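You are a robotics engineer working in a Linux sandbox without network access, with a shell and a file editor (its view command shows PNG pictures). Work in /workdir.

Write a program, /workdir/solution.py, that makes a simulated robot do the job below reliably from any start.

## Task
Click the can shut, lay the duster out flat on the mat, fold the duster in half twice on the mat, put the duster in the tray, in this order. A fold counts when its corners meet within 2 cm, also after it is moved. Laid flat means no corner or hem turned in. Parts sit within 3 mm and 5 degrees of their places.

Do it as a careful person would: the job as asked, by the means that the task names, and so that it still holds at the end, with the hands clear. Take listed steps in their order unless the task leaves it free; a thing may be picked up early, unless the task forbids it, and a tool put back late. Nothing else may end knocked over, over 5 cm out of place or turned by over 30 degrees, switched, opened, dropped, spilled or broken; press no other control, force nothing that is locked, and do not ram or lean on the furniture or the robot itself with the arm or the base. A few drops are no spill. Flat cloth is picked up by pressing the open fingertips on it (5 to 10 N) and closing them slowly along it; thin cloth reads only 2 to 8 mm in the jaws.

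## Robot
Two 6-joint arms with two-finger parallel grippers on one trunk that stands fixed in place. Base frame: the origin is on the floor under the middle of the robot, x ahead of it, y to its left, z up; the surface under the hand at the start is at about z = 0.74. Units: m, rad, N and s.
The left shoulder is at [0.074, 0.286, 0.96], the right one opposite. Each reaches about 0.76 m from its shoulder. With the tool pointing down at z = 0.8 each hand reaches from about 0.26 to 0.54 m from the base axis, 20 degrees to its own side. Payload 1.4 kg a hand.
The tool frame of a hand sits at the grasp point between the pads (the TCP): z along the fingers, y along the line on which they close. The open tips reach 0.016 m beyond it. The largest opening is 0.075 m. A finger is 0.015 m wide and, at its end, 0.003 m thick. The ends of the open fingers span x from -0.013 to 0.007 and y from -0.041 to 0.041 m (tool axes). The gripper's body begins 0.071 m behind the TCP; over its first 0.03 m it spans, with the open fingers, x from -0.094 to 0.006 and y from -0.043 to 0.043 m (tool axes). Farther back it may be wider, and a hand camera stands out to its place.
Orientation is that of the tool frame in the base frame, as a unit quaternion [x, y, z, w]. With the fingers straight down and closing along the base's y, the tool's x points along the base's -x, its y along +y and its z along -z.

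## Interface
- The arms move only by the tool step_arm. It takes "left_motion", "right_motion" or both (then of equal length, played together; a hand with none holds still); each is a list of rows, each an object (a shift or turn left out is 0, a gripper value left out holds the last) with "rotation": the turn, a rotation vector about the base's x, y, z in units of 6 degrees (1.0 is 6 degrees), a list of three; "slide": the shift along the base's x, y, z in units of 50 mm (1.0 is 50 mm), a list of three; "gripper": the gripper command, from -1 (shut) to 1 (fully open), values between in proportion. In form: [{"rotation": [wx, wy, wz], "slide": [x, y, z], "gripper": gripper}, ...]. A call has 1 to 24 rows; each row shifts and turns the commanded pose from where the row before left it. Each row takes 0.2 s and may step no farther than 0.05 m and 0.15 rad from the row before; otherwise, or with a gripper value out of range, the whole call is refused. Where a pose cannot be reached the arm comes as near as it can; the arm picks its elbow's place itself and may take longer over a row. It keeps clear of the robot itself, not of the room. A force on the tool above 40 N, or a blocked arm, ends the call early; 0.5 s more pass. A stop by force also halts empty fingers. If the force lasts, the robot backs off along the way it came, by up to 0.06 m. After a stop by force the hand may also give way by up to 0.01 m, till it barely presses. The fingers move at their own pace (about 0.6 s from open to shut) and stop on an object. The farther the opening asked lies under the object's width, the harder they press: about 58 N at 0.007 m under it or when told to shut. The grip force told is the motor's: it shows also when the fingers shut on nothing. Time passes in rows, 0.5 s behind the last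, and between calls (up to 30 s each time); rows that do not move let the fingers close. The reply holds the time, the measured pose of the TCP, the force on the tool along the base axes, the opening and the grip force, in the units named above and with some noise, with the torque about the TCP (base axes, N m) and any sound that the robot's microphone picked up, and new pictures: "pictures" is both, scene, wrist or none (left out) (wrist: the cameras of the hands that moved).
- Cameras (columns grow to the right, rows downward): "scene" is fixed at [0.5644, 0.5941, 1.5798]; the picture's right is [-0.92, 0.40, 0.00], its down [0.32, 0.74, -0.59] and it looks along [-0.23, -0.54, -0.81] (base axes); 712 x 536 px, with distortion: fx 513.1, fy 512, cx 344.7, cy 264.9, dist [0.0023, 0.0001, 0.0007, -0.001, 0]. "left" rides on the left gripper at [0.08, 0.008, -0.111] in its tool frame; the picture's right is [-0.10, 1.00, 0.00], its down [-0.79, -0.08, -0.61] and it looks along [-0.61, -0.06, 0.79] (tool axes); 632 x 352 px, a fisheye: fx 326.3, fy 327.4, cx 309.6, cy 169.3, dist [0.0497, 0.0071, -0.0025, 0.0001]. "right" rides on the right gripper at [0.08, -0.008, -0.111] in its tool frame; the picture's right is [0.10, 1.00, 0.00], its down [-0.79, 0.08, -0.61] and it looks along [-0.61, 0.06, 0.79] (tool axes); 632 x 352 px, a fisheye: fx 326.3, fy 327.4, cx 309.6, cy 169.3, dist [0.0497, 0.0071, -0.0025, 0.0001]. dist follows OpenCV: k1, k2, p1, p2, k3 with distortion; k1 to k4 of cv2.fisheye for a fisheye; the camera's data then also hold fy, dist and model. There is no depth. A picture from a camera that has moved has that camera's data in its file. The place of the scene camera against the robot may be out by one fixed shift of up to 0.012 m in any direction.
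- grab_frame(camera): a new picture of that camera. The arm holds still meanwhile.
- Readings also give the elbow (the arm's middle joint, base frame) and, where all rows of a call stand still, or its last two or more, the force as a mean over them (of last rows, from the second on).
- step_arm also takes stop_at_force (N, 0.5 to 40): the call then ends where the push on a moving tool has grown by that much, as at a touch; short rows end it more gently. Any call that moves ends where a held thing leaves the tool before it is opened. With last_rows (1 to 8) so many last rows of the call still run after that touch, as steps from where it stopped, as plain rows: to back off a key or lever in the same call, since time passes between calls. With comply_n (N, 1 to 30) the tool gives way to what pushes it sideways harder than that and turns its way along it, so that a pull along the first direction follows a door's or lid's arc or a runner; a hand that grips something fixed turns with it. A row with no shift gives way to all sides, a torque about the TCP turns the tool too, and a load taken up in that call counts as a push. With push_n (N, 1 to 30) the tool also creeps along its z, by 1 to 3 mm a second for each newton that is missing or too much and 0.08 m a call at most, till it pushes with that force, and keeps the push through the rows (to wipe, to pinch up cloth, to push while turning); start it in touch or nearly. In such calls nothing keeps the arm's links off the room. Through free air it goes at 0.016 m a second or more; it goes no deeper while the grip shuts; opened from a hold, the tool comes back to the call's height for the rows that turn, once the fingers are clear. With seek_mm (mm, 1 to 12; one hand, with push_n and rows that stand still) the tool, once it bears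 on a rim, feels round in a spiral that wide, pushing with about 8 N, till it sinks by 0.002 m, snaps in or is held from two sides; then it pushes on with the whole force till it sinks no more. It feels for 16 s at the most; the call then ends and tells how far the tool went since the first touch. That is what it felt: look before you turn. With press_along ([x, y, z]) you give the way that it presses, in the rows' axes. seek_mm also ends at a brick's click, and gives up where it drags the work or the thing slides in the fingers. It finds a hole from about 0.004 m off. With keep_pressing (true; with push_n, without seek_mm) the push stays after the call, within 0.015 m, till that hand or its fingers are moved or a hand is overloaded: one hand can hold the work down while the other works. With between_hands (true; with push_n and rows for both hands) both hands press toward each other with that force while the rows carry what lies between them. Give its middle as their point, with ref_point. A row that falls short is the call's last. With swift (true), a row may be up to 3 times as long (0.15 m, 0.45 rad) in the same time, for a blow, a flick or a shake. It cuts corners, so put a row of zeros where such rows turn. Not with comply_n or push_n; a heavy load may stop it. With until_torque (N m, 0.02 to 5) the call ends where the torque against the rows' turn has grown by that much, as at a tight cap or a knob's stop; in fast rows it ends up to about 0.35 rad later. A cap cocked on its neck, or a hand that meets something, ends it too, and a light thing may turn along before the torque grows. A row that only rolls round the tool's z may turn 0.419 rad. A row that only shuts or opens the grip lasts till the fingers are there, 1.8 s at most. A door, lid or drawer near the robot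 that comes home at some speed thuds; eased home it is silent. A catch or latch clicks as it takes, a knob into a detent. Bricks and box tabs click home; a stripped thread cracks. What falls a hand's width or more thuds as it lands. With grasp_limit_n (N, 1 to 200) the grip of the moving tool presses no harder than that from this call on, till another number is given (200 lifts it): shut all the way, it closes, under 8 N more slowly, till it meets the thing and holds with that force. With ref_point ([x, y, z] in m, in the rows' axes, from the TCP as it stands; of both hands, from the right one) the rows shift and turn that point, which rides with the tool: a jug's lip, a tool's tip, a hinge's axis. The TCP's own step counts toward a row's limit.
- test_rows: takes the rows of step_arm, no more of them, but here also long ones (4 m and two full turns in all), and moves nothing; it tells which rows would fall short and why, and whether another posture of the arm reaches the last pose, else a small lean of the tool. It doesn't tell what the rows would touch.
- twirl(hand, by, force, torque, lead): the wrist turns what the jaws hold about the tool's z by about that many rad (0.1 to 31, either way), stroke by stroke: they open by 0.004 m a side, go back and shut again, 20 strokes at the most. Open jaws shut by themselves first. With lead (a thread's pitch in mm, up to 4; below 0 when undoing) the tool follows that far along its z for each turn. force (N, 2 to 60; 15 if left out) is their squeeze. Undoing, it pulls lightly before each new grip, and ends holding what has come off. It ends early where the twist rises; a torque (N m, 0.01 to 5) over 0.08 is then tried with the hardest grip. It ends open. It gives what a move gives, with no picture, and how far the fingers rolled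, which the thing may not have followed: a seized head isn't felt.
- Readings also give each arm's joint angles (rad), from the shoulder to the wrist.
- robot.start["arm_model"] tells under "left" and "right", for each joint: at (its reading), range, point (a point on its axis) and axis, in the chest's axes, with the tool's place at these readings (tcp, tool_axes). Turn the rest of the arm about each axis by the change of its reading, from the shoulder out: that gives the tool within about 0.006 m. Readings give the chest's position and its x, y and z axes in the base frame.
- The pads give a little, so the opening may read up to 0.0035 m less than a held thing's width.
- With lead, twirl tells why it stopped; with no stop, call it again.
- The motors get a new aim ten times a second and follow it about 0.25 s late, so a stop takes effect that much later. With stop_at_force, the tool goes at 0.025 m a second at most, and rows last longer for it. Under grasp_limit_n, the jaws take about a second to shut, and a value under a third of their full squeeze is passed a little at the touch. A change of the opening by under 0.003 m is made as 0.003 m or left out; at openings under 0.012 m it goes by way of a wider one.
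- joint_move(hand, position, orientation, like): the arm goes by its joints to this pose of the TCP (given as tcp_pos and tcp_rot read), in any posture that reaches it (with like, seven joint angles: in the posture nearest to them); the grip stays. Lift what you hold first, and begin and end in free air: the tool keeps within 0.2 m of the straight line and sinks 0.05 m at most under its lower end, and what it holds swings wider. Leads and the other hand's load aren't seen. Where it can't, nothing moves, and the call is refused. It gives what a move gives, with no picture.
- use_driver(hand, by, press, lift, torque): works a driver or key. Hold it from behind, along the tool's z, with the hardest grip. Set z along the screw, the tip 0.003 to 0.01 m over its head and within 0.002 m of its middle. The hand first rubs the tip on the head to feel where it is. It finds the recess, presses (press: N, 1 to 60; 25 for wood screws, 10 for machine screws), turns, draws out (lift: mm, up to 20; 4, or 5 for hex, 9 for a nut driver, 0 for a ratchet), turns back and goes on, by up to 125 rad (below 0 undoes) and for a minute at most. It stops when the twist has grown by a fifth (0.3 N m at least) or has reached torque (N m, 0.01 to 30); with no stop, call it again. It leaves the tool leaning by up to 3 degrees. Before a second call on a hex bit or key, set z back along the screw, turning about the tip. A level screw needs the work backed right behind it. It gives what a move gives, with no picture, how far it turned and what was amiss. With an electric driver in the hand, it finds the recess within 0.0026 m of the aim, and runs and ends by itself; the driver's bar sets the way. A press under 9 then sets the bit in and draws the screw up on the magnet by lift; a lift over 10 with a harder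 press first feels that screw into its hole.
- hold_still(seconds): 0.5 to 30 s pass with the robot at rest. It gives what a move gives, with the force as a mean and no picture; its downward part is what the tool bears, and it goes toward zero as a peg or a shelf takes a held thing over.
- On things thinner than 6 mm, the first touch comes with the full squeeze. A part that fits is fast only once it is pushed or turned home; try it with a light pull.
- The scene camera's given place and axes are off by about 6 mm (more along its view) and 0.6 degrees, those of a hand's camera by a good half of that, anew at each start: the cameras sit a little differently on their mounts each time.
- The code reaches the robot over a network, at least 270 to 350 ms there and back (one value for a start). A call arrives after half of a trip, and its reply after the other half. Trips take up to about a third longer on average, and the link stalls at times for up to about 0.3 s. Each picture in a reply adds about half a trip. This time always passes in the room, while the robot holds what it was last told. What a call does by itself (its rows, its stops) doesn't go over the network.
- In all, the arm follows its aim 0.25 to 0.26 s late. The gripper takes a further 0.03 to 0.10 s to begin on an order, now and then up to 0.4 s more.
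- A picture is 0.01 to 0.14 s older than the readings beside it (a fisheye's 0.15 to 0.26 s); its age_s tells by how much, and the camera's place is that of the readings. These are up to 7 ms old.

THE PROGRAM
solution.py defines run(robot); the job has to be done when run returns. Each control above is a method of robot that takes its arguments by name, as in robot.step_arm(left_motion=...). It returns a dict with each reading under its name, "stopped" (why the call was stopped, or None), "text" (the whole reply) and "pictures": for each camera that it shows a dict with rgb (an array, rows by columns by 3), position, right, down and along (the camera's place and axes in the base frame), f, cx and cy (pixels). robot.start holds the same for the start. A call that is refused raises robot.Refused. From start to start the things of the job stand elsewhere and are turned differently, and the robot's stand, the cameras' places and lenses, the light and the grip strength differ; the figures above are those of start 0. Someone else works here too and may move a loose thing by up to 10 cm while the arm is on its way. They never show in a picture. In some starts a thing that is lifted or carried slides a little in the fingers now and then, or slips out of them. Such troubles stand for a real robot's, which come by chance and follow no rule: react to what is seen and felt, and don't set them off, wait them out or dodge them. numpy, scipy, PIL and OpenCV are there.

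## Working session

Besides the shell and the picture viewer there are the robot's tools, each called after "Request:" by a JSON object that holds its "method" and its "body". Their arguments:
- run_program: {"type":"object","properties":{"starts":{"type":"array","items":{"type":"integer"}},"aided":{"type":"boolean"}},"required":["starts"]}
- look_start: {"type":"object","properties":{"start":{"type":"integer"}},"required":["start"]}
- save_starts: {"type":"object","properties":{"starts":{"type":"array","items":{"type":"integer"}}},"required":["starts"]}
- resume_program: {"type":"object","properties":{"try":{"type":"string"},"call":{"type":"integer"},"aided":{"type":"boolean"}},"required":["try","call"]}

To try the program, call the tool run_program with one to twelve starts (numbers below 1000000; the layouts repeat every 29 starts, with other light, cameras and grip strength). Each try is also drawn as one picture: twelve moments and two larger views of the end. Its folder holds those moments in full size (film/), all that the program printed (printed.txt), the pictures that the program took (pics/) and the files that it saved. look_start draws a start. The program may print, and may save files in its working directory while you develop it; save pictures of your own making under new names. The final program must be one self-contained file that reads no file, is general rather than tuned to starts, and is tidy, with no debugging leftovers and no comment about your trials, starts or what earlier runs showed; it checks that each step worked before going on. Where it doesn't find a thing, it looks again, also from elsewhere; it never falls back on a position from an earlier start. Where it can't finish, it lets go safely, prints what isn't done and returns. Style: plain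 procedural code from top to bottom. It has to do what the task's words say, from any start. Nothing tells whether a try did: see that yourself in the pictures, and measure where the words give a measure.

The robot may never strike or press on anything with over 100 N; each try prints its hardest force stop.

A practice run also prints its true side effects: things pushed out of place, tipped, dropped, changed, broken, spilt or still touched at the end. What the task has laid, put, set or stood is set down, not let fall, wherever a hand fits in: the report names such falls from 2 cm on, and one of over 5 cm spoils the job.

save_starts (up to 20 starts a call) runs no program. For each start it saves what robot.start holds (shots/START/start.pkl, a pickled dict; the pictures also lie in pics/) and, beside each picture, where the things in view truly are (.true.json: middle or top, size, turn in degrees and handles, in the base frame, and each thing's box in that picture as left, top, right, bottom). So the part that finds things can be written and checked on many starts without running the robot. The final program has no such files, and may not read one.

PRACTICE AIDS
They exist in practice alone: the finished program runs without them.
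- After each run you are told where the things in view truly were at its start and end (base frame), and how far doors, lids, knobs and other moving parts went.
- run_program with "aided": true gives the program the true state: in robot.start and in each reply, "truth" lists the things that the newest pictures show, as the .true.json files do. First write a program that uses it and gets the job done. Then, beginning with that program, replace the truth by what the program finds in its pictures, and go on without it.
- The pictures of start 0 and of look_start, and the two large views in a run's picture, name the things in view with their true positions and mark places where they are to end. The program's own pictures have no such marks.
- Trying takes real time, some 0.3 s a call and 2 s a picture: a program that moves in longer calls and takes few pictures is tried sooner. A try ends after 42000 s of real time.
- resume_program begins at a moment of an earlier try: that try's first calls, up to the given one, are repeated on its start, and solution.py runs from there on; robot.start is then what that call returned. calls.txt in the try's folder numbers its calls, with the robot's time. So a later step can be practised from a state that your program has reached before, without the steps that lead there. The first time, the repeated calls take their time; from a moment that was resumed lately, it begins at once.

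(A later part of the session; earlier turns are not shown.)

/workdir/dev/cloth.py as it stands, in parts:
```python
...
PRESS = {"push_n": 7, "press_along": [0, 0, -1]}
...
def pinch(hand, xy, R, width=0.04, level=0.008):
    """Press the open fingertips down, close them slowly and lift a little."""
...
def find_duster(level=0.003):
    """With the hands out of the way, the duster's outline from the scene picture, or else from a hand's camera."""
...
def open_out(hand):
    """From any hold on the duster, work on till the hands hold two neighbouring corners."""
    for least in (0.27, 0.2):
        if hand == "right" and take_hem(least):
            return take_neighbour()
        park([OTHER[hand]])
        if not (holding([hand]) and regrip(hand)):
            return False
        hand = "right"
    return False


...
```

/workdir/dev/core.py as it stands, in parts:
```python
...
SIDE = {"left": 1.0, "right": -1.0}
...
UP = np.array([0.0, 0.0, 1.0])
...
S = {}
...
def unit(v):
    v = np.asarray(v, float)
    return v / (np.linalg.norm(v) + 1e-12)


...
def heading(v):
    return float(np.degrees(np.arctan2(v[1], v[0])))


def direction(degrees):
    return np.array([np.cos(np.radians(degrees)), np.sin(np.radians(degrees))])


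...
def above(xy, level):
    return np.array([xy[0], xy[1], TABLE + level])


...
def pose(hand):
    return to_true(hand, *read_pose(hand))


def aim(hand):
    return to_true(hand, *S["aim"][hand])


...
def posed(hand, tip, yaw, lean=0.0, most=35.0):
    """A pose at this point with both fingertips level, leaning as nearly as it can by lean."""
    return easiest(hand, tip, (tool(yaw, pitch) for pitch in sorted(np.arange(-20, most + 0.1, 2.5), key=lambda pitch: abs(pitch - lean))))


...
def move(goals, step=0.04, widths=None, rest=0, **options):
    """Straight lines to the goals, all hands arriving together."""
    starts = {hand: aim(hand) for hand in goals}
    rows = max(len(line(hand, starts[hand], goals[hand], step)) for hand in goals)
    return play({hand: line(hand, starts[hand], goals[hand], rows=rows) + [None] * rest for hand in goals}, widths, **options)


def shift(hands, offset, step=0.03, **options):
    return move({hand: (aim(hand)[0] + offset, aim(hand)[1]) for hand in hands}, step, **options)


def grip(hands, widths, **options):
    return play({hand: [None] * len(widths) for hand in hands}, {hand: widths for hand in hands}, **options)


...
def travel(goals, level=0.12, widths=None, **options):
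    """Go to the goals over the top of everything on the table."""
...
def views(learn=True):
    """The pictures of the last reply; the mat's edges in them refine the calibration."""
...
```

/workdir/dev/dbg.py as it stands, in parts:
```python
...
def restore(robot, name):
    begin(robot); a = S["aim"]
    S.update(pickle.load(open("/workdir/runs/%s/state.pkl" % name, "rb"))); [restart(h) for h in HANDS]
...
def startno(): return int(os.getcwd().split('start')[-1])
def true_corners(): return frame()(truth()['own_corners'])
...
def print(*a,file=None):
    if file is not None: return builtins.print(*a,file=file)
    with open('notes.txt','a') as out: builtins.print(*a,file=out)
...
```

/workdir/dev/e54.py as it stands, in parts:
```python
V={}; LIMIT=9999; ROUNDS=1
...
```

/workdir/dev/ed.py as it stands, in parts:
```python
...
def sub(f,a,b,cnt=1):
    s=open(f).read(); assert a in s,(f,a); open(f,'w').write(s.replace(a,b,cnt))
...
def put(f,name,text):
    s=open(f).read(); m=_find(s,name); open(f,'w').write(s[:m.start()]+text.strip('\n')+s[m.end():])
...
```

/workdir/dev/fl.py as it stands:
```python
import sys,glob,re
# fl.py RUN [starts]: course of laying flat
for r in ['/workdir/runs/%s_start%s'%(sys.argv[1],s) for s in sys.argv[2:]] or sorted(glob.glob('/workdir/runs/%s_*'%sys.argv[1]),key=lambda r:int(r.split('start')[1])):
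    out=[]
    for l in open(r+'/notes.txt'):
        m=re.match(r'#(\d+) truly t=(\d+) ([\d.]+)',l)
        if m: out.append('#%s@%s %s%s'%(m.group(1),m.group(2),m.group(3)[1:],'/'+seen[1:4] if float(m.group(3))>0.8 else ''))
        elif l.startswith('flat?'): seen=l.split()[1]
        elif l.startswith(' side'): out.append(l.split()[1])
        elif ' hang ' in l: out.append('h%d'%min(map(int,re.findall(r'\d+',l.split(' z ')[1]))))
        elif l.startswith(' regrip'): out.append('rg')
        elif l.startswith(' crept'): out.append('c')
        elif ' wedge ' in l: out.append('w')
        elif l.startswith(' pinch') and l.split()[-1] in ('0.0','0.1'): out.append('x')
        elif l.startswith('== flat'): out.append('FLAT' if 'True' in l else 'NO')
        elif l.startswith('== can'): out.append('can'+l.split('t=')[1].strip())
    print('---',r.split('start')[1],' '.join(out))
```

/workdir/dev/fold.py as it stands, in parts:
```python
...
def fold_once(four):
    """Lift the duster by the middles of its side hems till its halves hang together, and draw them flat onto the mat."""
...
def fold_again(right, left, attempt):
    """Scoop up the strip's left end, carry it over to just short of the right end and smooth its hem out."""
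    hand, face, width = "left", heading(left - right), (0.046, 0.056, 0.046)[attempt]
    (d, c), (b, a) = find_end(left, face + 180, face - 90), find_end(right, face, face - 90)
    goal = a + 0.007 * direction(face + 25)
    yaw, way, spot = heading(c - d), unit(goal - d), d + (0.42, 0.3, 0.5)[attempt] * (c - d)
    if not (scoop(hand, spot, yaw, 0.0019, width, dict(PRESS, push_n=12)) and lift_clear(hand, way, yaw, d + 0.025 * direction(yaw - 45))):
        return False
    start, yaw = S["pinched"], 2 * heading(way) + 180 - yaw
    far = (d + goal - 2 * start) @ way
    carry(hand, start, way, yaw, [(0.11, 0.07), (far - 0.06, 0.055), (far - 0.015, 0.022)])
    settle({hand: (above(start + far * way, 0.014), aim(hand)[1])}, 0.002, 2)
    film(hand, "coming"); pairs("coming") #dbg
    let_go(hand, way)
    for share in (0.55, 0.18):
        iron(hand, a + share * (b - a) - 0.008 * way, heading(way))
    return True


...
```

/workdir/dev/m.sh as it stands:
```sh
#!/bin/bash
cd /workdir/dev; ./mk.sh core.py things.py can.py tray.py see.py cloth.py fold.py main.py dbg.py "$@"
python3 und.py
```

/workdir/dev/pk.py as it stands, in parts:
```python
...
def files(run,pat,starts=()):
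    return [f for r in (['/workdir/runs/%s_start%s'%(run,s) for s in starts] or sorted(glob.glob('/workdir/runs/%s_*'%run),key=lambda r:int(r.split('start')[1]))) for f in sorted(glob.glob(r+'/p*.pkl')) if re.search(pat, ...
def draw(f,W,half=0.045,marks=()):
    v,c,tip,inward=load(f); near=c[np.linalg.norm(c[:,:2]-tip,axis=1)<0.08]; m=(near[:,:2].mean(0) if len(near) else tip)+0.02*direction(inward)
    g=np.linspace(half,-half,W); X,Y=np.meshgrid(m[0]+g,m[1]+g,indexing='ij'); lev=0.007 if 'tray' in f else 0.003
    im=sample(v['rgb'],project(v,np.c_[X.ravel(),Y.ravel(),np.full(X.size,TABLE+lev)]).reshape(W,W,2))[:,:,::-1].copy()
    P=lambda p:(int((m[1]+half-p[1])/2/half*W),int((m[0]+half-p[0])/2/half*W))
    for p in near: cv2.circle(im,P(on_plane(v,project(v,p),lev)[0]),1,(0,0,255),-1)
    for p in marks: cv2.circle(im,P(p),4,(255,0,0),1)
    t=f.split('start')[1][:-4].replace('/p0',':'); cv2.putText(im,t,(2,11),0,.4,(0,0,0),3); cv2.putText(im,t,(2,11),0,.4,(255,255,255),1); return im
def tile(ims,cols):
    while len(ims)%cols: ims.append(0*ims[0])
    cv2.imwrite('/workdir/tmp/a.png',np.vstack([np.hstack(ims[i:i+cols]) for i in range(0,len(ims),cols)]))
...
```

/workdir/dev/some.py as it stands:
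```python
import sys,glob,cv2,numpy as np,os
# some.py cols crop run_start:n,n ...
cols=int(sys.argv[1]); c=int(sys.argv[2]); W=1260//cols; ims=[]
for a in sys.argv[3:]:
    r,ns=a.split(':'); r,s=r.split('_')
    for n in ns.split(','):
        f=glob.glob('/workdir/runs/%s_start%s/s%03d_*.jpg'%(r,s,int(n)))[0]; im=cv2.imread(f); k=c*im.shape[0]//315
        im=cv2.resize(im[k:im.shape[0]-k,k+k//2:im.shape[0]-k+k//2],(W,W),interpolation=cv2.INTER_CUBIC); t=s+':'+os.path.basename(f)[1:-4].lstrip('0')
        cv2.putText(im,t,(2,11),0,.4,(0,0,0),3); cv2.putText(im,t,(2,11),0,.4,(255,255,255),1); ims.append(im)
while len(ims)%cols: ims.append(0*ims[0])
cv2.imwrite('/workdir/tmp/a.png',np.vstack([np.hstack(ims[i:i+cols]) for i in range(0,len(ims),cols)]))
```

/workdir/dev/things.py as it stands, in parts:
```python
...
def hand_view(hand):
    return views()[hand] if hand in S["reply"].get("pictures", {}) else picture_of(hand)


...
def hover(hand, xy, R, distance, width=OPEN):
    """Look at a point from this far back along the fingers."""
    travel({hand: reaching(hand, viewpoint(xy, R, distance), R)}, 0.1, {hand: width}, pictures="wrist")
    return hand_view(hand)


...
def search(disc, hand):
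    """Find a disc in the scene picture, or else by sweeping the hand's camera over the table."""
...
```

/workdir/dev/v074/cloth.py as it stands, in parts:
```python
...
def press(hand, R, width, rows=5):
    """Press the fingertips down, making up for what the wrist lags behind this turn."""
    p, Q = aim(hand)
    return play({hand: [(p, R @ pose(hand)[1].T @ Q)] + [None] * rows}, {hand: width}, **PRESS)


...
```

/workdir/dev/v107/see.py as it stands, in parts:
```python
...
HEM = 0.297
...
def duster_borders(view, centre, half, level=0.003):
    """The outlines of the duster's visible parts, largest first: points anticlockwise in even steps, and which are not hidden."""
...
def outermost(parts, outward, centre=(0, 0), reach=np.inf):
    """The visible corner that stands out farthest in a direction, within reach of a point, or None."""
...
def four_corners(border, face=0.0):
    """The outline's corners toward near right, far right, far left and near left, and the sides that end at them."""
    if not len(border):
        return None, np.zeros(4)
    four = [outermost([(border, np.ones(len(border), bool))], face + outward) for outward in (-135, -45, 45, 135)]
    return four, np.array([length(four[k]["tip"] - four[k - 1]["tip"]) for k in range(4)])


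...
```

Request:
{"method": "run_program", "body": {"starts": [62,84,66,102,60,64,65,34,68,70,72,75], "aided": true}}

```text
start 62: the program ran to its end; ended at 866 s after 387 calls; force stops 0; side effects: none; picture: runs/112_start62/film.png
truly, at the start (base frame, m): wax can middle [0.335, -0.138, 0.759], turned -87.0 degrees; wax can lid middle [0.342, -0.252, 0.746], turned -8.0 degrees; duster middle [0.542, -0.19, 0.76], its own corners [[0.501, -0.168, 0.741], [0.453, -0.24, 0.752], [0.593, -0.145, 0.752], [0.567, -0.084, 0.741]], 21% lying open; mat top [0.46, 0.105, 0.74], turned -90.0 degrees; tray top [0.498, 0.383, 0.744], turned -80.0 degrees; crayon middle [0.371, -0.361, 0.748], turned -20.0 degrees; tray middle [0.498, 0.383, 0.755], turned -80.0 degrees
truly, at the end (base frame, m): wax can middle [0.334, -0.14, 0.759], turned -88.0 degrees; wax can lid middle [0.334, -0.14, 0.777], turned 13.0 degrees; duster middle [0.434, 0.118, 0.743], its own corners [[0.572, 0.27, 0.741], [0.57, -0.026, 0.741], [0.3, -0.017, 0.754], [0.294, 0.251, 0.741]], 88% lying open; mat top [0.46, 0.105, 0.74], turned -90.0 degrees; tray top [0.495, 0.424, 0.744], turned -90.0 degrees; crayon middle [0.371, -0.361, 0.748], turned -20.0 degrees; tray middle [0.495, 0.424, 0.755], turned -90.0 degrees; blue shorts middle [0.475, -0.625, 0.766], its own corners (two of the hem, then the upper outer ends) [[0.503, -0.548, 0.741], [0.511, -0.725, 0.741], [0.47, -0.614, 0.761], [0.5, -0.605, 0.768]], the middle of its top edge [0.515, -0.554, 0.765], 21% lying open

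start 84: the program ran to its end; ended at 1154 s after 494 calls; force stops 0; side effects: none; picture: runs/112_start84/film.png
truly, at the start (base frame, m): wax can middle [0.322, -0.033, 0.759], turned 123.0 degrees; wax can lid middle [0.417, -0.166, 0.746], turned 133.0 degrees; duster middle [0.557, -0.016, 0.76], its own corners [[0.5, 0.011, 0.741], [0.481, -0.077, 0.749], [0.591, 0.024, 0.75], [0.57, 0.087, 0.742]], 23% lying open; mat top [0.46, 0.205, 0.74], turned -90.0 degrees; tray top [0.44, 0.409, 0.744], turned -108.0 degrees; crayon middle [0.371, -0.261, 0.748], turned -20.0 degrees; tray middle [0.44, 0.409, 0.755], turned -108.0 degrees
truly, at the end (base frame, m): wax can middle [0.322, -0.033, 0.759], turned 123.0 degrees; wax can lid middle [0.322, -0.033, 0.777], turned 157.0 degrees; duster middle [0.342, 0.226, 0.751], its own corners [[0.388, 0.319, 0.741], [0.317, 0.078, 0.769], [0.325, 0.069, 0.753], [0.382, 0.275, 0.746]], 27% lying open; mat top [0.46, 0.205, 0.74], turned -90.0 degrees; tray top [0.447, 0.523, 0.744], turned -91.0 degrees; crayon middle [0.371, -0.261, 0.748], turned -20.0 degrees; tray middle [0.447, 0.523, 0.755], turned -91.0 degrees; blue shorts middle [0.475, -0.525, 0.766], its own corners (two of the hem, then the upper outer ends) [[0.503, -0.448, 0.741], [0.511, -0.625, 0.741], [0.47, -0.514, 0.761], [0.5, -0.505, 0.768]], the middle of its top edge [0.515, -0.454, 0.765], 21% lying open

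start 66: the program ran to its end; ended at 635 s after 282 calls; force stops 0; side effects: none; picture: runs/112_start66/film.png
truly, at the start (base frame, m): wax can middle [0.249, -0.092, 0.759], turned 94.0 degrees; wax can lid middle [0.342, -0.175, 0.746], turned -155.0 degrees; duster middle [0.476, -0.07, 0.758], its own corners [[0.427, -0.064, 0.741], [0.396, -0.137, 0.756], [0.512, -0.035, 0.741], [0.474, 0.039, 0.743]], 24% lying open; mat top [0.41, 0.155, 0.74], turned -90.0 degrees; tray top [0.421, 0.405, 0.744], turned -70.0 degrees; crayon middle [0.322, -0.311, 0.748], turned -20.0 degrees; tray middle [0.421, 0.405, 0.755], turned -70.0 degrees
truly, at the end (base frame, m): wax can middle [0.248, -0.091, 0.759], turned 94.0 degrees; wax can lid middle [0.248, -0.091, 0.777], turned -86.0 degrees; duster middle [0.426, 0.408, 0.749], its own corners [[0.417, 0.306, 0.758], [0.408, 0.313, 0.749], [0.408, 0.314, 0.745], [0.408, 0.314, 0.757]], 26% lying open; mat top [0.41, 0.155, 0.74], turned -90.0 degrees; tray top [0.423, 0.41, 0.744], turned -70.0 degrees; crayon middle [0.322, -0.311, 0.748], turned -20.0 degrees; tray middle [0.423, 0.41, 0.755], turned -70.0 degrees; blue shorts middle [0.425, -0.575, 0.766], its own corners (two of the hem, then the upper outer ends) [[0.453, -0.498, 0.741], [0.461, -0.675, 0.741], [0.421, -0.564, 0.761], [0.45, -0.554, 0.768]], the middle of its top edge [0.466, -0.503, 0.765], 21% lying open

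start 102: the program ran to its end; ended at 1156 s after 539 calls; force stops 0; side effects: none; picture: runs/112_start102/film.png
truly, at the start (base frame, m): wax can middle [0.212, -0.103, 0.759], turned 34.0 degrees; wax can lid middle [0.345, -0.216, 0.746], turned -109.0 degrees; duster middle [0.517, -0.18, 0.759], its own corners [[0.463, -0.181, 0.741], [0.438, -0.257, 0.751], [0.563, -0.148, 0.741], [0.533, -0.083, 0.746]], 25% lying open; mat top [0.41, 0.105, 0.74], turned -90.0 degrees; tray top [0.363, 0.381, 0.744], turned -71.0 degrees; crayon middle [0.322, -0.361, 0.748], turned -20.0 degrees; tray middle [0.363, 0.381, 0.755], turned -71.0 degrees
truly, at the end (base frame, m): wax can middle [0.214, -0.118, 0.759], turned 37.0 degrees; wax can lid middle [0.214, -0.118, 0.777], turned -95.0 degrees; duster middle [0.287, 0.122, 0.747], its own corners [[0.287, -0.041, 0.759], [0.347, 0.225, 0.741], [0.344, 0.266, 0.741], [0.303, -0.017, 0.743]], 35% lying open; mat top [0.41, 0.105, 0.74], turned -90.0 degrees; tray top [0.357, 0.425, 0.744], turned -90.0 degrees; crayon middle [0.322, -0.361, 0.748], turned -20.0 degrees; tray middle [0.357, 0.425, 0.755], turned -90.0 degrees; blue shorts middle [0.425, -0.625, 0.766], its own corners (two of the hem, then the upper outer ends) [[0.453, -0.548, 0.741], [0.461, -0.725, 0.741], [0.421, -0.614, 0.761], [0.45, -0.604, 0.768]], the middle of its top edge [0.466, -0.553, 0.765], 21% lying open

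start 60: the program ran to its end; ended at 596 s after 297 calls; force stops 0; side effects: none; picture: runs/112_start60/film.png
truly, at the start (base frame, m): wax can middle [0.376, -0.19, 0.759], turned -23.0 degrees; wax can lid middle [0.358, -0.295, 0.746], turned -132.0 degrees; duster middle [0.562, -0.27, 0.761], its own corners [[0.489, -0.238, 0.741], [0.491, -0.329, 0.752], [0.577, -0.222, 0.746], [0.613, -0.17, 0.754]], 20% lying open; mat top [0.46, 0.055, 0.74], turned -90.0 degrees; tray top [0.484, 0.249, 0.744], turned -122.0 degrees; crayon middle [0.371, -0.411, 0.748], turned -20.0 degrees; tray middle [0.484, 0.249, 0.755], turned -122.0 degrees
truly, at the end (base frame, m): wax can middle [0.376, -0.191, 0.759], turned -23.0 degrees; wax can lid middle [0.376, -0.191, 0.777], turned -113.0 degrees; duster middle [0.477, 0.264, 0.75], its own corners [[0.392, 0.215, 0.755], [0.386, 0.227, 0.749], [0.386, 0.228, 0.747], [0.391, 0.226, 0.756]], 25% lying open; mat top [0.46, 0.055, 0.74], turned -90.0 degrees; tray top [0.483, 0.252, 0.744], turned -121.0 degrees; crayon middle [0.371, -0.411, 0.748], turned -20.0 degrees; tray middle [0.483, 0.252, 0.755], turned -121.0 degrees; blue shorts middle [0.475, -0.675, 0.766], its own corners (two of the hem, then the upper outer ends) [[0.503, -0.598, 0.741], [0.511, -0.775, 0.741], [0.47, -0.664, 0.761], [0.5, -0.655, 0.768]], the middle of its top edge [0.515, -0.604, 0.765], 21% lying open

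start 64: the program ran to its end; ended at 918 s after 428 calls; force stops 0; side effects: none; picture: runs/112_start64/film.png
truly, at the start (base frame, m): wax can middle [0.288, -0.099, 0.759], turned 99.0 degrees; wax can lid middle [0.339, -0.221, 0.746], turned 3.0 degrees; duster middle [0.506, -0.135, 0.758], its own corners [[0.462, -0.106, 0.741], [0.407, -0.159, 0.755], [0.55, -0.11, 0.746], [0.535, -0.039, 0.743]], 23% lying open; mat top [0.41, 0.155, 0.74], turned -90.0 degrees; tray top [0.474, 0.404, 0.744], turned -83.0 degrees; crayon middle [0.321, -0.311, 0.748], turned -20.0 degrees; tray middle [0.474, 0.404, 0.755], turned -83.0 degrees
truly, at the end (base frame, m): wax can middle [0.288, -0.099, 0.759], turned 99.0 degrees; wax can lid middle [0.288, -0.099, 0.777], turned 30.0 degrees; duster middle [0.474, 0.466, 0.75], its own corners [[0.441, 0.373, 0.745], [0.454, 0.378, 0.745], [0.425, 0.38, 0.756], [0.439, 0.368, 0.757]], 27% lying open; mat top [0.41, 0.155, 0.74], turned -90.0 degrees; tray top [0.473, 0.474, 0.744], turned -91.0 degrees; crayon middle [0.321, -0.311, 0.748], turned -20.0 degrees; blue shorts middle [0.425, -0.575, 0.766], its own corners (two of the hem, then the upper outer ends) [[0.453, -0.498, 0.741], [0.461, -0.675, 0.741], [0.42, -0.564, 0.761], [0.45, -0.555, 0.768]], the middle of its top edge [0.465, -0.504, 0.765], 21% lying open; tray middle [0.473, 0.474, 0.755], turned -91.0 degrees

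start 65: the program ran to its end; ended at 1030 s after 481 calls; force stops 0; side effects: none; picture: runs/112_start65/film.png
truly, at the start (base frame, m): wax can middle [0.273, -0.023, 0.759], turned -54.0 degrees; wax can lid middle [0.28, -0.162, 0.746], turned -143.0 degrees; duster middle [0.476, 0.008, 0.759], its own corners [[0.417, 0.015, 0.741], [0.408, -0.077, 0.75], [0.525, 0.047, 0.741], [0.432, 0.1, 0.742]], 26% lying open; mat top [0.36, 0.205, 0.74], turned -90.0 degrees; tray top [0.446, 0.475, 0.744], turned -106.0 degrees; crayon middle [0.271, -0.261, 0.748], turned -20.0 degrees; tray middle [0.446, 0.475, 0.755], turned -106.0 degrees
truly, at the end (base frame, m): wax can middle [0.273, -0.023, 0.759], turned -54.0 degrees; wax can lid middle [0.273, -0.023, 0.777], turned -117.0 degrees; duster middle [0.432, 0.48, 0.749], its own corners [[0.354, 0.419, 0.746], [0.356, 0.417, 0.745], [0.356, 0.421, 0.761], [0.354, 0.423, 0.76]], 25% lying open; mat top [0.36, 0.205, 0.74], turned -90.0 degrees; tray top [0.443, 0.476, 0.744], turned -107.0 degrees; crayon middle [0.271, -0.261, 0.748], turned -20.0 degrees; blue shorts middle [0.375, -0.525, 0.766], its own corners (two of the hem, then the upper outer ends) [[0.403, -0.448, 0.741], [0.411, -0.625, 0.741], [0.37, -0.514, 0.761], [0.4, -0.505, 0.768]], the middle of its top edge [0.415, -0.454, 0.765], 21% lying open; tray middle [0.443, 0.476, 0.755], turned -107.0 degrees

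start 34: the program ran to its end; ended at 1042 s after 482 calls; force stops 0; side effects: none; picture: runs/112_start34/film.png
truly, at the start (base frame, m): wax can middle [0.385, -0.018, 0.759], turned 49.0 degrees; wax can lid middle [0.328, -0.136, 0.746], turned 102.0 degrees; duster middle [0.566, -0.032, 0.761], its own corners [[0.52, 0.029, 0.741], [0.477, -0.042, 0.762], [0.624, -0.02, 0.742], [0.635, 0.037, 0.754]], 22% lying open; mat top [0.46, 0.205, 0.74], turned -90.0 degrees; tray top [0.529, 0.399, 0.744], turned -69.0 degrees; blue shorts middle [0.475, -0.525, 0.766], its own corners (two of the hem, then the upper outer ends) [[0.503, -0.448, 0.741], [0.511, -0.625, 0.741], [0.47, -0.514, 0.761], [0.5, -0.505, 0.768]], the middle of its top edge [0.515, -0.454, 0.765], 21% lying open; crayon middle [0.371, -0.261, 0.748], turned -20.0 degrees
truly, at the end (base frame, m): wax can middle [0.385, -0.018, 0.759], turned 49.0 degrees; wax can lid middle [0.385, -0.018, 0.777], turned 110.0 degrees; duster middle [0.426, 0.22, 0.746], its own corners [[0.501, 0.35, 0.76], [0.56, 0.097, 0.741], [0.293, 0.078, 0.741], [0.316, 0.338, 0.746]], 78% lying open; mat top [0.46, 0.205, 0.74], turned -90.0 degrees; tray top [0.5, 0.517, 0.744], turned -90.0 degrees; crayon middle [0.371, -0.261, 0.748], turned -20.0 degrees; blue shorts middle [0.475, -0.525, 0.766], its own corners (two of the hem, then the upper outer ends) [[0.503, -0.448, 0.741], [0.511, -0.625, 0.741], [0.47, -0.514, 0.761], [0.5, -0.505, 0.768]], the middle of its top edge [0.515, -0.454, 0.765], 21% lying open; tray middle [0.5, 0.517, 0.755], turned -90.0 degrees

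start 68: the program ran to its end; ended at 582 s after 272 calls; force stops 0; side effects: none; picture: runs/112_start68/film.png
truly, at the start (base frame, m): wax can middle [0.336, -0.135, 0.759], turned 102.0 degrees; wax can lid middle [0.3, -0.307, 0.746], turned -125.0 degrees; duster middle [0.487, -0.166, 0.758], its own corners [[0.424, -0.162, 0.741], [0.414, -0.243, 0.75], [0.514, -0.113, 0.742], [0.447, -0.08, 0.741]], 25% lying open; mat top [0.41, 0.055, 0.74], turned -90.0 degrees; tray top [0.367, 0.279, 0.744], turned -93.0 degrees; crayon middle [0.321, -0.411, 0.748], turned -20.0 degrees; tray middle [0.367, 0.279, 0.755], turned -93.0 degrees
truly, at the end (base frame, m): wax can middle [0.338, -0.165, 0.759], turned 103.0 degrees; wax can lid middle [0.338, -0.165, 0.777], turned -118.0 degrees; duster middle [0.37, 0.279, 0.75], its own corners [[0.309, 0.199, 0.756], [0.304, 0.204, 0.751], [0.31, 0.205, 0.748], [0.309, 0.217, 0.758]], 25% lying open; mat top [0.41, 0.055, 0.74], turned -90.0 degrees; tray top [0.371, 0.281, 0.744], turned -94.0 degrees; crayon middle [0.321, -0.411, 0.748], turned -20.0 degrees; tray middle [0.371, 0.281, 0.755], turned -94.0 degrees; blue shorts middle [0.425, -0.675, 0.766], its own corners (two of the hem, then the upper outer ends) [[0.453, -0.598, 0.741], [0.461, -0.775, 0.741], [0.42, -0.664, 0.761], [0.45, -0.655, 0.768]], the middle of its top edge [0.465, -0.604, 0.765], 21% lying open

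start 70: the program ran to its end; ended at 540 s after 258 calls; force stops 0; side effects: none; picture: runs/112_start70/film.png
truly, at the start (base frame, m): wax can middle [0.394, -0.357, 0.759], turned -124.0 degrees; wax can lid middle [0.324, -0.249, 0.746], turned -170.0 degrees; duster middle [0.512, -0.221, 0.758], its own corners [[0.452, -0.207, 0.741], [0.44, -0.294, 0.755], [0.557, -0.184, 0.743], [0.491, -0.111, 0.744]], 25% lying open; mat top [0.46, 0.005, 0.74], turned -90.0 degrees; tray top [0.453, 0.266, 0.744], turned -116.0 degrees; crayon middle [0.372, -0.461, 0.748], turned -20.0 degrees; tray middle [0.453, 0.266, 0.755], turned -116.0 degrees
truly, at the end (base frame, m): wax can middle [0.393, -0.356, 0.759], turned -123.0 degrees; wax can lid middle [0.393, -0.356, 0.777], turned -158.0 degrees; duster middle [0.45, 0.279, 0.75], its own corners [[0.365, 0.227, 0.761], [0.364, 0.229, 0.752], [0.367, 0.233, 0.745], [0.366, 0.238, 0.76]], 25% lying open; mat top [0.46, 0.005, 0.74], turned -90.0 degrees; tray top [0.454, 0.273, 0.744], turned -116.0 degrees; crayon middle [0.372, -0.461, 0.748], turned -20.0 degrees; tray middle [0.454, 0.273, 0.755], turned -116.0 degrees

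start 72: the program ran to its end; ended at 1000 s after 461 calls; force stops 0; side effects: none; picture: runs/112_start72/film.png
truly, at the start (base frame, m): wax can middle [0.288, -0.114, 0.759], turned -30.0 degrees; wax can lid middle [0.381, -0.11, 0.746], turned -24.0 degrees; duster middle [0.557, -0.148, 0.761], its own corners [[0.466, -0.124, 0.741], [0.483, -0.217, 0.752], [0.633, -0.094, 0.741], [0.585, -0.048, 0.758]], 22% lying open; mat top [0.46, 0.105, 0.74], turned -90.0 degrees; tray top [0.396, 0.301, 0.744], turned -91.0 degrees; crayon middle [0.371, -0.361, 0.748], turned -20.0 degrees; tray middle [0.396, 0.301, 0.755], turned -91.0 degrees
truly, at the end (base frame, m): wax can middle [0.282, -0.115, 0.759], turned -30.0 degrees; wax can lid middle [0.282, -0.115, 0.777], turned 46.0 degrees; duster middle [0.413, 0.104, 0.743], its own corners [[0.537, -0.048, 0.748], [0.559, 0.243, 0.747], [0.279, 0.252, 0.741], [0.272, -0.017, 0.754]], 91% lying open; mat top [0.46, 0.105, 0.74], turned -90.0 degrees; tray top [0.406, 0.422, 0.744], turned -90.0 degrees; crayon middle [0.371, -0.361, 0.748], turned -20.0 degrees; tray middle [0.406, 0.422, 0.755], turned -90.0 degrees; blue shorts middle [0.475, -0.625, 0.766], its own corners (two of the hem, then the upper outer ends) [[0.503, -0.548, 0.741], [0.511, -0.725, 0.741], [0.47, -0.614, 0.761], [0.5, -0.605, 0.768]], the middle of its top edge [0.515, -0.554, 0.765], 21% lying open

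start 75: the program ran to its end; ended at 1035 s after 495 calls; force stops 0; side effects: none; picture: runs/112_start75/film.png
truly, at the start (base frame, m): wax can middle [0.312, -0.273, 0.759], turned 80.0 degrees; wax can lid middle [0.384, -0.114, 0.746], turned -31.0 degrees; duster middle [0.521, -0.217, 0.758], its own corners [[0.472, -0.187, 0.741], [0.432, -0.268, 0.751], [0.586, -0.185, 0.741], [0.559, -0.109, 0.742]], 24% lying open; mat top [0.46, 0.105, 0.74], turned -90.0 degrees; tray top [0.554, 0.325, 0.744], turned -73.0 degrees; crayon middle [0.371, -0.361, 0.748], turned -20.0 degrees; tray middle [0.554, 0.325, 0.755], turned -73.0 degrees
truly, at the end (base frame, m): wax can middle [0.311, -0.273, 0.759], turned 80.0 degrees; wax can lid middle [0.311, -0.273, 0.777], turned -55.0 degrees; duster middle [0.558, 0.317, 0.749], its own corners [[0.546, 0.219, 0.752], [0.556, 0.22, 0.745], [0.535, 0.224, 0.755], [0.542, 0.218, 0.75]], 27% lying open; mat top [0.46, 0.105, 0.74], turned -90.0 degrees; tray top [0.557, 0.32, 0.744], turned -72.0 degrees; crayon middle [0.371, -0.361, 0.748], turned -20.0 degrees; tray middle [0.557, 0.32, 0.755], turned -72.0 degrees; blue shorts middle [0.475, -0.625, 0.766], its own corners (two of the hem, then the upper outer ends) [[0.503, -0.548, 0.741], [0.511, -0.725, 0.741], [0.47, -0.614, 0.761], [0.5, -0.605, 0.768]], the middle of its top edge [0.515, -0.554, 0.765], 21% lying open
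```

```bash
cd /workdir/dev; sed -i "s|        elif l.startswith(' half').*|        elif l.startswith(' middle'): out.append('m%s%s/%s'%(l.split()[1],l.split()[3],l.split()[5]))|" rel.py; python3 rel.py 110; python3 fl.py 110
```

```text
(no output)
```

```bash
cd /workdir/dev; python3 rel.py 112; python3 fl.py 112
```

```text
--- 34 
  flat t=549|mr-4/-3|ml3/4|L -11,7,4 g3|R -6,4,16 g14|st[287,130,293,138]|o4.3|sq[148,162]|twice 28/28 (-6,5,17 5,2,7 21,13,13) g40 e309|twice 22/25 (-6,5,17 5,2,5 15,12,16) g40 e298|
  flat False t=1038|Not done: lay t
--- 60 
  flat t=298|mr0/3|ml1/3|L -7,0,2 g3|R -3,4,5 g8|st[304,130,284,141]|o4.0|sq[151,172]|twice 13/14 (-4,3,1 3,-8,8 7,1,8) g13|sq[151,171]|sq[150,167]|twice 13/14 (-4,3,1 3,-8,8 7,1,9) g13|sq[150,167]|o2.5|scoop 12/14|rim 16/18|sq[162,155]|trayl 14/17 (0,-1,2 12,-8,9 5,0,10) g17|home 14/16|The job is done
--- 62 
  flat t=348|mr0/3|ml4/6|L -38,5,5 g1|R -32,5,8 g7|st[279,144,293,146]|o2.9|sq[163,152]|twice 33/34 (-33,7,7 -19,-1,9 -7,12,23) g30 e141|twice 34/34 (-34,6,5 -20,-1,8 -18,11,19) g21|
  flat False t=862|Not done: lay t
--- 64 
  flat t=604|mr2/3|ml0/3|L -10,3,-8 g10|R -17,0,0 g4|st[305,146,298,134]|o4.1|sq[156,156]|twice 22/27 (-17,3,0 -18,-3,15 -15,17,15) g22|twice 25/27 (-18,4,0 -22,-4,12 -21,14,12) g18|sq[158,157]|o4.3|scoop 23/27|rim 27/29|sq[160,154]|trayl 29/31 (-13,-6,0 -15,-11,12 -29,1,11) g17|home 29/31|The job is done
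--- 65 
  flat t=354|mr-1/3|ml-0/2|L -4,1,5 g3|R -11,4,3 g4|st[297,140,295,141]|o2.9|sq[159,152]|twice 90/90 (-11,4,6 -11,-9,10 39,66,6) g40 e515|twice 29/29 (-11,3,4 -10,-10,6 -21,17,12) g40 e334|
  flat t=777|mr3/4|ml-1/4|L -4,-6,1 g4|R -8,4,0 g3|st[293,138,295,144]|o6.5|sq[150,151]|twice 12/18 (-7,2,0 -12,1,14 -7,2,13) g6|sq[150,152]|o3.5|scoop 9/16|rim 3/16|sq[154,144]|trayl 6/17 (-3,2,1 -4,5,15 -2,3,17) g3|home 6/16|The job is done
--- 66 
  flat t=347|mr-0/3|ml2/6|L -7,4,1 g2|R -3,6,6 g6|st[303,147,302,148]|o4.0|sq[157,151]|twice 14/15 (-2,4,2 -4,-10,7 -2,0,11) g10|sq[158,151]|o3.0|scoop 13/13|rim 14/18|sq[150,155]|trayl 12/17 (0,-1,3 6,-11,12 -1,-1,12) g11|home 12/17|The job is done
--- 68 
  flat t=332|mr-1/0|ml-1/-2|L -10,1,8 g1|R -9,2,2 g4|st[300,140,295,141]|o4.0|sq[170,150]|twice 16/17 (-8,3,2 -4,-3,7 4,11,12) g17|sq[170,151]|o4.0|scoop 13/17|rim 17/17|sq[153,152]|trayl 17/17 (-6,-1,3 -1,-5,8 -1,12,10) g15|home 18/18|The job is done
--- 70 
  flat t=287|mr-1/4|ml0/2|L -4,0,0 g3|R -7,2,6 g3|st[297,139,293,137]|o4.1|sq[157,153]|twice 13/19 (-7,2,6 -7,3,15 -5,13,13) g14|sq[157,153]|o4.1|scoop 13/19|rim 10/17|sq[150,155]|trayl 11/17 (-1,-4,7 1,-6,16 -4,4,15) g10|home 11/17|The job is done
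--- 72 
  flat False t=996|Not done: lay t
--- 75 
  flat t=285|mr1/2|ml1/3|L -23,18,5 g1|R -8,2,5 g2|st[293,139,287,138]|st[291,139,286,138]|o5.9|sq[152,155]|twice 30/31 (-8,2,1 -5,-9,6 12,16,16) g20 e92|twice 24/25 (-8,2,2 -4,-9,7 7,13,14) g19 e179|
  flat t=775|mr4/5|ml-5/-2|L -4,-4,13 g1|R -17,4,15 g6|st[290,150,293,140]|o7.0|sq[149,153]|twice 17/20 (-17,2,4 -16,1,5 -13,8,14) g14|sq[150,153]|o4.8|scoop 18/21|rim 18/20|sq[160,147]|trayl 19/21 (-9,2,7 -14,2,4 -17,9,10) g12|home 22/24|The job is done
--- 84 
  flat t=601|mr-0/3|ml-0/6|L -12,-2,0 g4|R -11,0,-1 g2|st[297,150,303,154]|o7.0|sq[164,160]|twice 15/17 (-11,1,0 -6,-1,10 3,7,9) g21|twice 15/18 (-11,0,0 -7,-1,10 2,8,10) g23|
  flat False t=1151|Not done: lay t
--- 102 
  flat t=517|mr-1/5|ml1/2|L -4,12,6 g2|R -32,18,5 g36|
  flat False t=1154|Not done: lay t
--- 34 can87 #1@118 .22 c h0 #3@203 .28 c h7 h6 rg h0 w #8@522 .95/.92 s #9@549 .98/.94 #10@549 .98/.94 FLAT #26@754 .27 c h18 h16 rg h8 w NO
--- 60 can64 #1@94 .20 c h10 w #4@249 .92/.90 s #5@273 .95/.93 s #6@298 .98/.95 #7@298 .98/.95 FLAT x
--- 62 can96 #1@148 .21 c h7 w #4@317 .93/.91 s #5@348 .97/.94 #6@348 .97/.94 FLAT #22@595 .27 c h21 h19 rg c h5 w NO
--- 64 can73 #1@102 .23 c h14 h14 rg h4 w #6@422 .84/.83 s #7@444 .92/.91 e2 #8@464 .91/.90 s #9@488 .90/.89 R #11@604 .97/.95 #12@604 .97/.95 FLAT
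--- 65 can143 #1@172 .26 c h7 w #4@330 .96/.93 s #5@354 .98/.96 #6@354 .98/.96 FLAT #22@569 .28 c h3 w #25@727 .95/.91 s #26@753 .98/.95 s #27@777 .00/.95 #28@777 .00/.95 FLAT
--- 66 can78 #1@127 .24 c h6 w #4@285 .96/.94 s #5@318 .96/.93 s #6@347 .99/.95 #7@347 .99/.95 FLAT
--- 68 can140 #1@189 .25 c h7 w #4@332 .99/.94 #5@332 .99/.94 FLAT
--- 70 can95 #1@124 .25 c h6 w #4@262 .96/.94 s #5@287 .99/.96 #6@287 .99/.96 FLAT
--- 72 can145 #1@175 .22 x #2@264 .23 c h13 h8 rg c h19 w #7@502 .78 N #8@569 .72 L #10@643 .72 h9 w #13@771 .48 c h9 rg c h9 w NO
--- 75 can62 #1@96 .24 c h5 x w #4@259 .95/.92 s #5@285 .98/.95 #6@285 .98/.95 FLAT #23@517 .26 c h3 w #26@672 .89/.86 s #27@697 .96/.93 s #28@723 .95/.93 s #29@749 .95/.91 s #30@775 .95/.92 FLAT
--- 84 can109 #1@166 .23 c h15 h10 rg h5 w #6@497 .97/.92 s #7@531 .97/.93 s #8@567 .97/.93 s #9@601 .99/.94 #10@601 .99/.94 FLAT #26@861 .26 c h17 h16 rg h18 w NO
--- 102 can198 #1@266 .25 c h8 w #4@424 .93/.89 s #5@455 .98/.94 e0 #6@487 .97/.93 s #7@517 .97/.94 #8@517 .97/.94 FLAT #14@626 .52 x #15@818 .52 c h13 h12 rg h19 w NO
```

```bash
cd /workdir/dev; for r in ../runs/112_start*; do grep -E "released|pinch .* take_side" $r/notes.txt | sed -E 's/ pinch (.)[a-z]* take_side w ([0-9]+) roll [-0-9.]+\/([-0-9.]+) lean ([-0-9]+) off ([-0-9]+ [-0-9]+).* o /\1 w\2 r\3 l\4 o/; s/#[0-9]+ released//' | tr '\n' ' ' | sed "s/^/${r##*start} /; s/, /,/g"; echo; done; python3 some.py 6 40 112_62:6,9,11 112_102:8,11,13 112_75:6,9,11 112_64:12,15,17
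```

```text
102 r w44 r-0.7 l-0 o2.3 l w44 r0.0 l-0 o2.3  0.52 [[340,-52,1],[309,-34,6],[334,258,7],[337,246,1]] 
34 r w44 r-0.5 l10 o2.0 l w44 r-0.2 l-0 o2.3  0.50 [[348,56,1],[342,60,17],[334,355,5],[345,348,1]] 
60 r w44 r-0.9 l-0 o0.0 r w52 r-0.1 l-0 o3.0 l w44 r0.4 l-0 o2.0  0.48 [[348,-99,3],[345,-95,8],[336,199,3],[343,199,1]] 
62 r w44 r-0.4 l-0 o2.2 l w44 r0.3 l-0 o2.2  0.51 [[353,-41,1],[321,-36,9],[320,259,6],[358,253,1]] 
64 r w44 r-0.4 l-0 o2.0 l w44 r0.3 l-0 o2.0  0.49 [[334,11,1],[317,11,1],[337,307,6],[347,304,14]] 
65 r w44 r0.1 l5 o2.2 l w44 r-0.2 l-0 o2.5  0.50 [[329,57,3],[318,61,6],[325,356,6],[329,355,1]] r w44 r-0.4 l7 o2.2 l w44 r0.4 l-0 o2.2  0.51 [[342,48,1],[334,51,1],[327,339,2],[331,345,1]] 
66 r w44 r-0.1 l-0 o2.0 l w44 r-0.2 l-0 o2.5  0.51 [[323,5,1],[320,11,7],[327,306,2],[334,302,1]] 
68 r w44 r-0.3 l-0 o2.2 l w44 r-0.4 l-0 o2.2  0.50 [[333,-96,3],[324,-94,5],[322,203,9],[332,202,1]] 
70 r w44 r0.2 l-0 o2.2 l w44 r0.2 l-0 o2.2  0.51 [[344,-149,2],[337,-147,8],[340,149,1],[344,149,1]] 

75 r w44 r0.1 l-0 o2.2 l w44 r-0.4 l-0 o2.2  0.50 [[332,-34,5],[324,-32,10],[332,263,6],[355,245,1]] r w44 r-0.4 l-0 o2.2 l w44 r0.5 l-0 o2.2  0.50 [[340,-44,1],[323,-40,16],[337,249,16],[341,253,3]] 
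84 r w44 r-0.3 l25 o2.0 l w44 r0.5 l-0 o2.3  0.51 [[335,59,2],[324,59,1],[332,354,1],[344,356,1]] 
```

View /workdir/tmp/a.png

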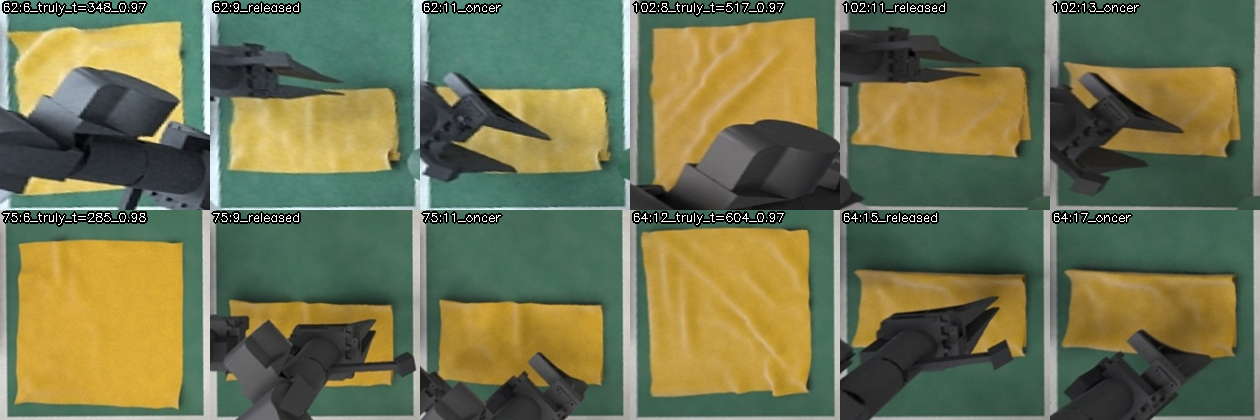

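```bash
cd /workdir/dev; cat > first.py <<'E'
import sys
exec(open('pk.py').read().split("if __name__")[0])
F=files(sys.argv[2],sys.argv[3],sys.argv[4:]); n=lambda f:(f.split('/p')[0],int(f.split('/p')[-1][:3])); N={n(f) for f in F}
cols=int(sys.argv[1]); tile([draw(f,1260//cols,0.06) for f in F if (n(f)[0],n(f)[1]-1) not in N],cols)
E
python3 first.py 5 112 twice
```

```text
(no output)
```

View /workdir/tmp/a.png

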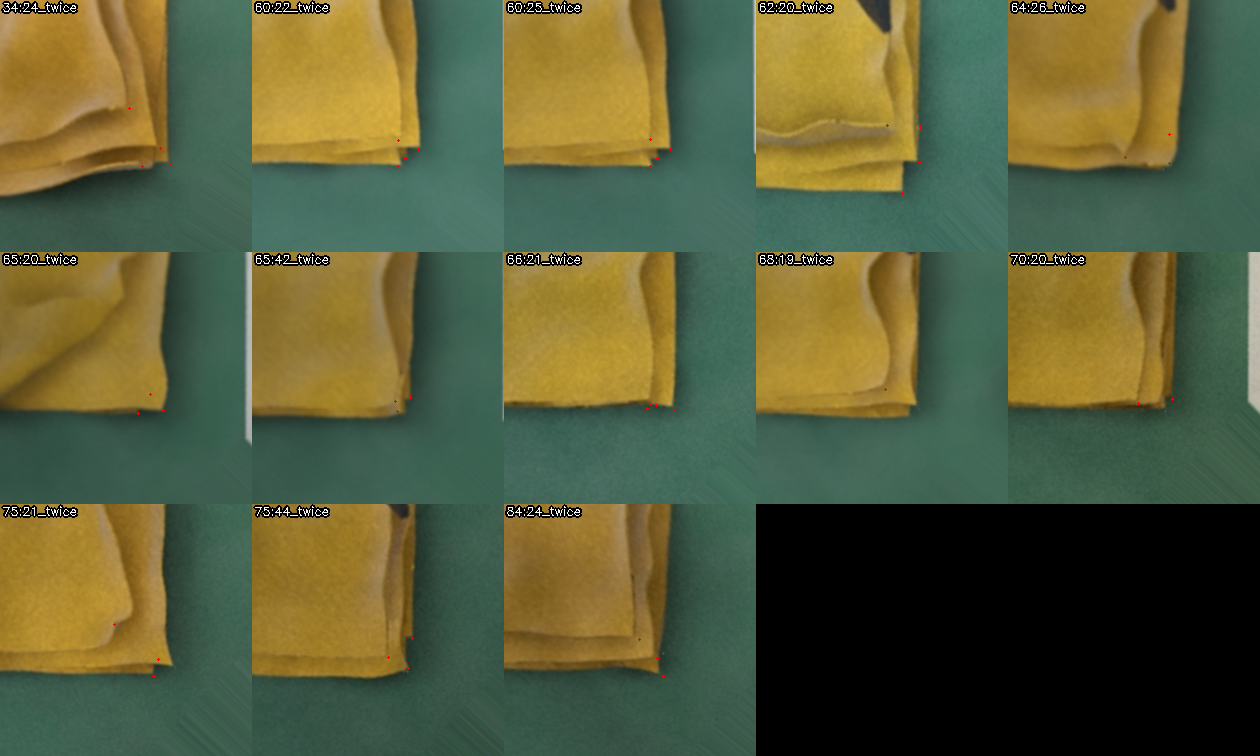

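```bash
cd /workdir/dev; cat > /tmp/p.py <<'E'
exec(open('ed.py').read())
put('fold.py','take_side','''
def hem_ends(view, ends, yaw):
    """A hem's two corners, found near where they are expected, and the place on the hem midway between them."""
    middle = np.mean(ends, axis=0)
    parts = duster_borders(view, middle, 0.19)
    found = [outermost(parts, heading(tip - middle - HEM / 2 * direction(yaw)), tip, 0.035) for tip in ends]
    print(" ends", [c and (round(c["angle"]), round(c["blunt"] * 1000)) for c in found]) #dbg
    ends = np.array([corner["tip"] if corner else tip for corner, tip in zip(found, ends)])
    middle = ends.mean(0)
    hem = outermost(parts, yaw + 180, middle, 0.02)
    return ends, middle + ((hem["point"] - middle) @ direction(yaw) if hem else 0) * direction(yaw)


def take_side(hand, near, far):
    """Pinch a side hem midway between its corners; if they then lie unequally far from the fingers, smooth it and pinch anew."""
    along, ends, back = unit(far - near), (near, far), V.get("back", 0.004)
    yaw = heading(along) - 90 * SIDE[hand]
    for attempt, (inside, width) in enumerate(((0.006, 0.046), (0.008, 0.052), (0.006, 0.046), (0.014, 0.06))):
        spot = np.mean(ends, axis=0)
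        view = hover(hand, spot + 0.03 * direction(yaw), posed(hand, above(spot, 0.12), yaw)[1], 0.13)
        ends, spot = hem_ends(view, ends, yaw)
        t = side_truth(view, hand, "side", spot, yaw) #dbg
        spot = spot + inside * direction(yaw) - back * along
        R = posed(hand, above(spot, 0), yaw)[1]
        travel({hand: (above(spot, 0.04), R)}, 0.08, {hand: width})
        if pinch(hand, spot, R, width):
            shift([hand], 0.01 * UP, rest=2, pictures="wrist")
            drawn, _ = hem_ends(hand_view(hand), ends + width / 2 * np.array([along, -along]), yaw)
            surplus = 2 * (pose(hand)[0][:2] - drawn.mean(0)) @ along
            u = side_truth(views(False)[hand], hand, "drawn", pose(hand)[0][:2], yaw); print(" middle %s got %.0f surplus %.0f:%.0f" % (hand[0], (S["pinched"] - t) @ along * 1000, surplus * 1000, 2000 * (pose(hand)[0][:2] - u) @ along)) #dbg
            if abs(surplus) < 0.016 + 0.002 * attempt:
                return True
            back += np.clip(surplus / 4, -0.008, 0.008)
            move({hand: (above(aim(hand)[0], 0.008), R)}, 0.012)
            press([hand], 0, 5, **PRESS)
            grip([hand], width * np.array([0.2, 0.4, 0.6, 0.8, 1, 1, 1]), **PRESS)
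    return False
''')
sub('fold.py','goal = a + 0.007 * direction(face + 25)','goal = a + 0.0035 * direction(face)')
sub('cloth.py','for least in (0.27, 0.2):','for least in (0.27, 0.27, 0.26, 0.2):')
open('dbg.py','a').write('''def side_truth(v, hand, tag, tip, inward):
    c=true_corners()[S["roles"]]; c=c[:2] if hand=="right" else c[2:]; COUNT[0]+=1
    pickle.dump(({k: x for k, x in v.items() if k != "log"}, {k: x for k, x in S.items() if k in ("error", "tip", "mat", "white", "tray")}, c, tip, inward), open("p%03d_%s.pkl" % (COUNT[0], tag), "wb"))
    cv2.imwrite('w%03d_%s.jpg'%(COUNT[0],tag),v['rgb'][::-1,::-1,::-1]); return c.mean(0)[:2]
''')
open('e54.py','w').write('''V={"back":-0.005}; LIMIT=9999; ROUNDS=1
def setup(): pass
def run(robot):
    restore(robot, "112_start%d" % startno()); print("==",fold_once(four_corners(find_duster()[0])[0]))
''')
E
python3 /tmp/p.py; ./m.sh e54.py; ./callat.sh 112_start70 287; python3 - <<'E'
import glob,re,numpy as np
for r in sorted(glob.glob('/workdir/runs/112_*')+glob.glob('/workdir/runs/107_*')):
    for seg in open(r+'/notes.txt').read().split('== flat True')[1:]:
        a=re.search(r'oncer [\d.]+ (\[\[.*\]\])',seg); b=re.search(r'twicer [\d.]+ (\[\[.*\]\])',seg)
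        if a and b: print((np.array(eval(b.group(1)))-eval(a.group(1)))[0,:2],end=' ')
E
```

```text
dups ['play', 'fold_once', 'run', 'report', 'pairs']
shadow cloth in layer_gap
undefined run {'refusal'}
126 287.0 s step_arm;127 287.4 s grab_frame;128 288.4 s grab_frame;129 289.1 s grab_frame;130 289.6 s grab_frame;
[ 7 15] [ 3 25] [ 4 21] [ 8 13] [6 7] [ 0 21] [ 3 23] [-2 22] [ 0 24] [-3 22] [-2 20] [-1 20] [-2 27] [ 2 23] [ 0 23] [ 8 12] [ 2 21] [ 2 21] [-1 23] 
```

Request:
{"method": "resume_program", "body": {"try": "112_start70", "call": 126, "aided": true}}

```text
start 70: the program crashed; ended at 289 s after 1 calls; force stops 0; side effects: none; picture: runs/113_start70/film.png
truly, at the start (base frame, m): wax can middle [0.394, -0.357, 0.759], turned -124.0 degrees; wax can lid middle [0.324, -0.249, 0.746], turned -170.0 degrees; duster middle [0.512, -0.221, 0.758], its own corners [[0.452, -0.207, 0.741], [0.44, -0.294, 0.755], [0.557, -0.184, 0.743], [0.491, -0.111, 0.744]], 25% lying open; mat top [0.46, 0.005, 0.74], turned -90.0 degrees; tray top [0.453, 0.266, 0.744], turned -116.0 degrees; crayon middle [0.372, -0.461, 0.748], turned -20.0 degrees; tray middle [0.453, 0.266, 0.755], turned -116.0 degrees
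truly, at the end (base frame, m): wax can middle [0.393, -0.356, 0.759], turned -123.0 degrees; wax can lid middle [0.393, -0.356, 0.777], turned -158.0 degrees; duster middle [0.434, 0.006, 0.741], its own corners [[0.288, 0.153, 0.741], [0.286, -0.142, 0.749], [0.583, -0.137, 0.741], [0.579, 0.155, 0.741]], 99% lying open; mat top [0.46, 0.005, 0.74], turned -90.0 degrees; tray top [0.461, 0.325, 0.744], turned -91.0 degrees; crayon middle [0.372, -0.461, 0.748], turned -20.0 degrees; tray middle [0.461, 0.325, 0.755], turned -91.0 degrees
Traceback (most recent call last):
  File "solution.py", line 1902, in run
    restore(robot, "112_start%d" % startno()); print("==",fold_once(four_corners(find_duster()[0])[0]))
                                                                                 ~~~~~~~~~~~^^
  File "solution.py", line 1272, in find_duster
    centre, view = S["mat"][:2], look()
                                 ~~~~^^
  File "solution.py", line 548, in look
    swing = min(range(0, 106, 15), key=lambda swing: in_sight(hand, swing) + swing / 8)
  File "solution.py", line 548, in <lambda>
    swing = min(range(0, 106, 15), key=lambda swing: in_sight(hand, swing) + swing / 8)
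                                                     ~~~~~~~~^^^^^^^^^^^^^
  File "solution.py", line 534, in in_sight
    eye = np.array(S["robot"].start["pictures"]["scene"]["position"])
                   ~~~~~~~~~~~~~~~~~~~~~~~~~~~~^^^^^^^^^
KeyError: 'scene'
```

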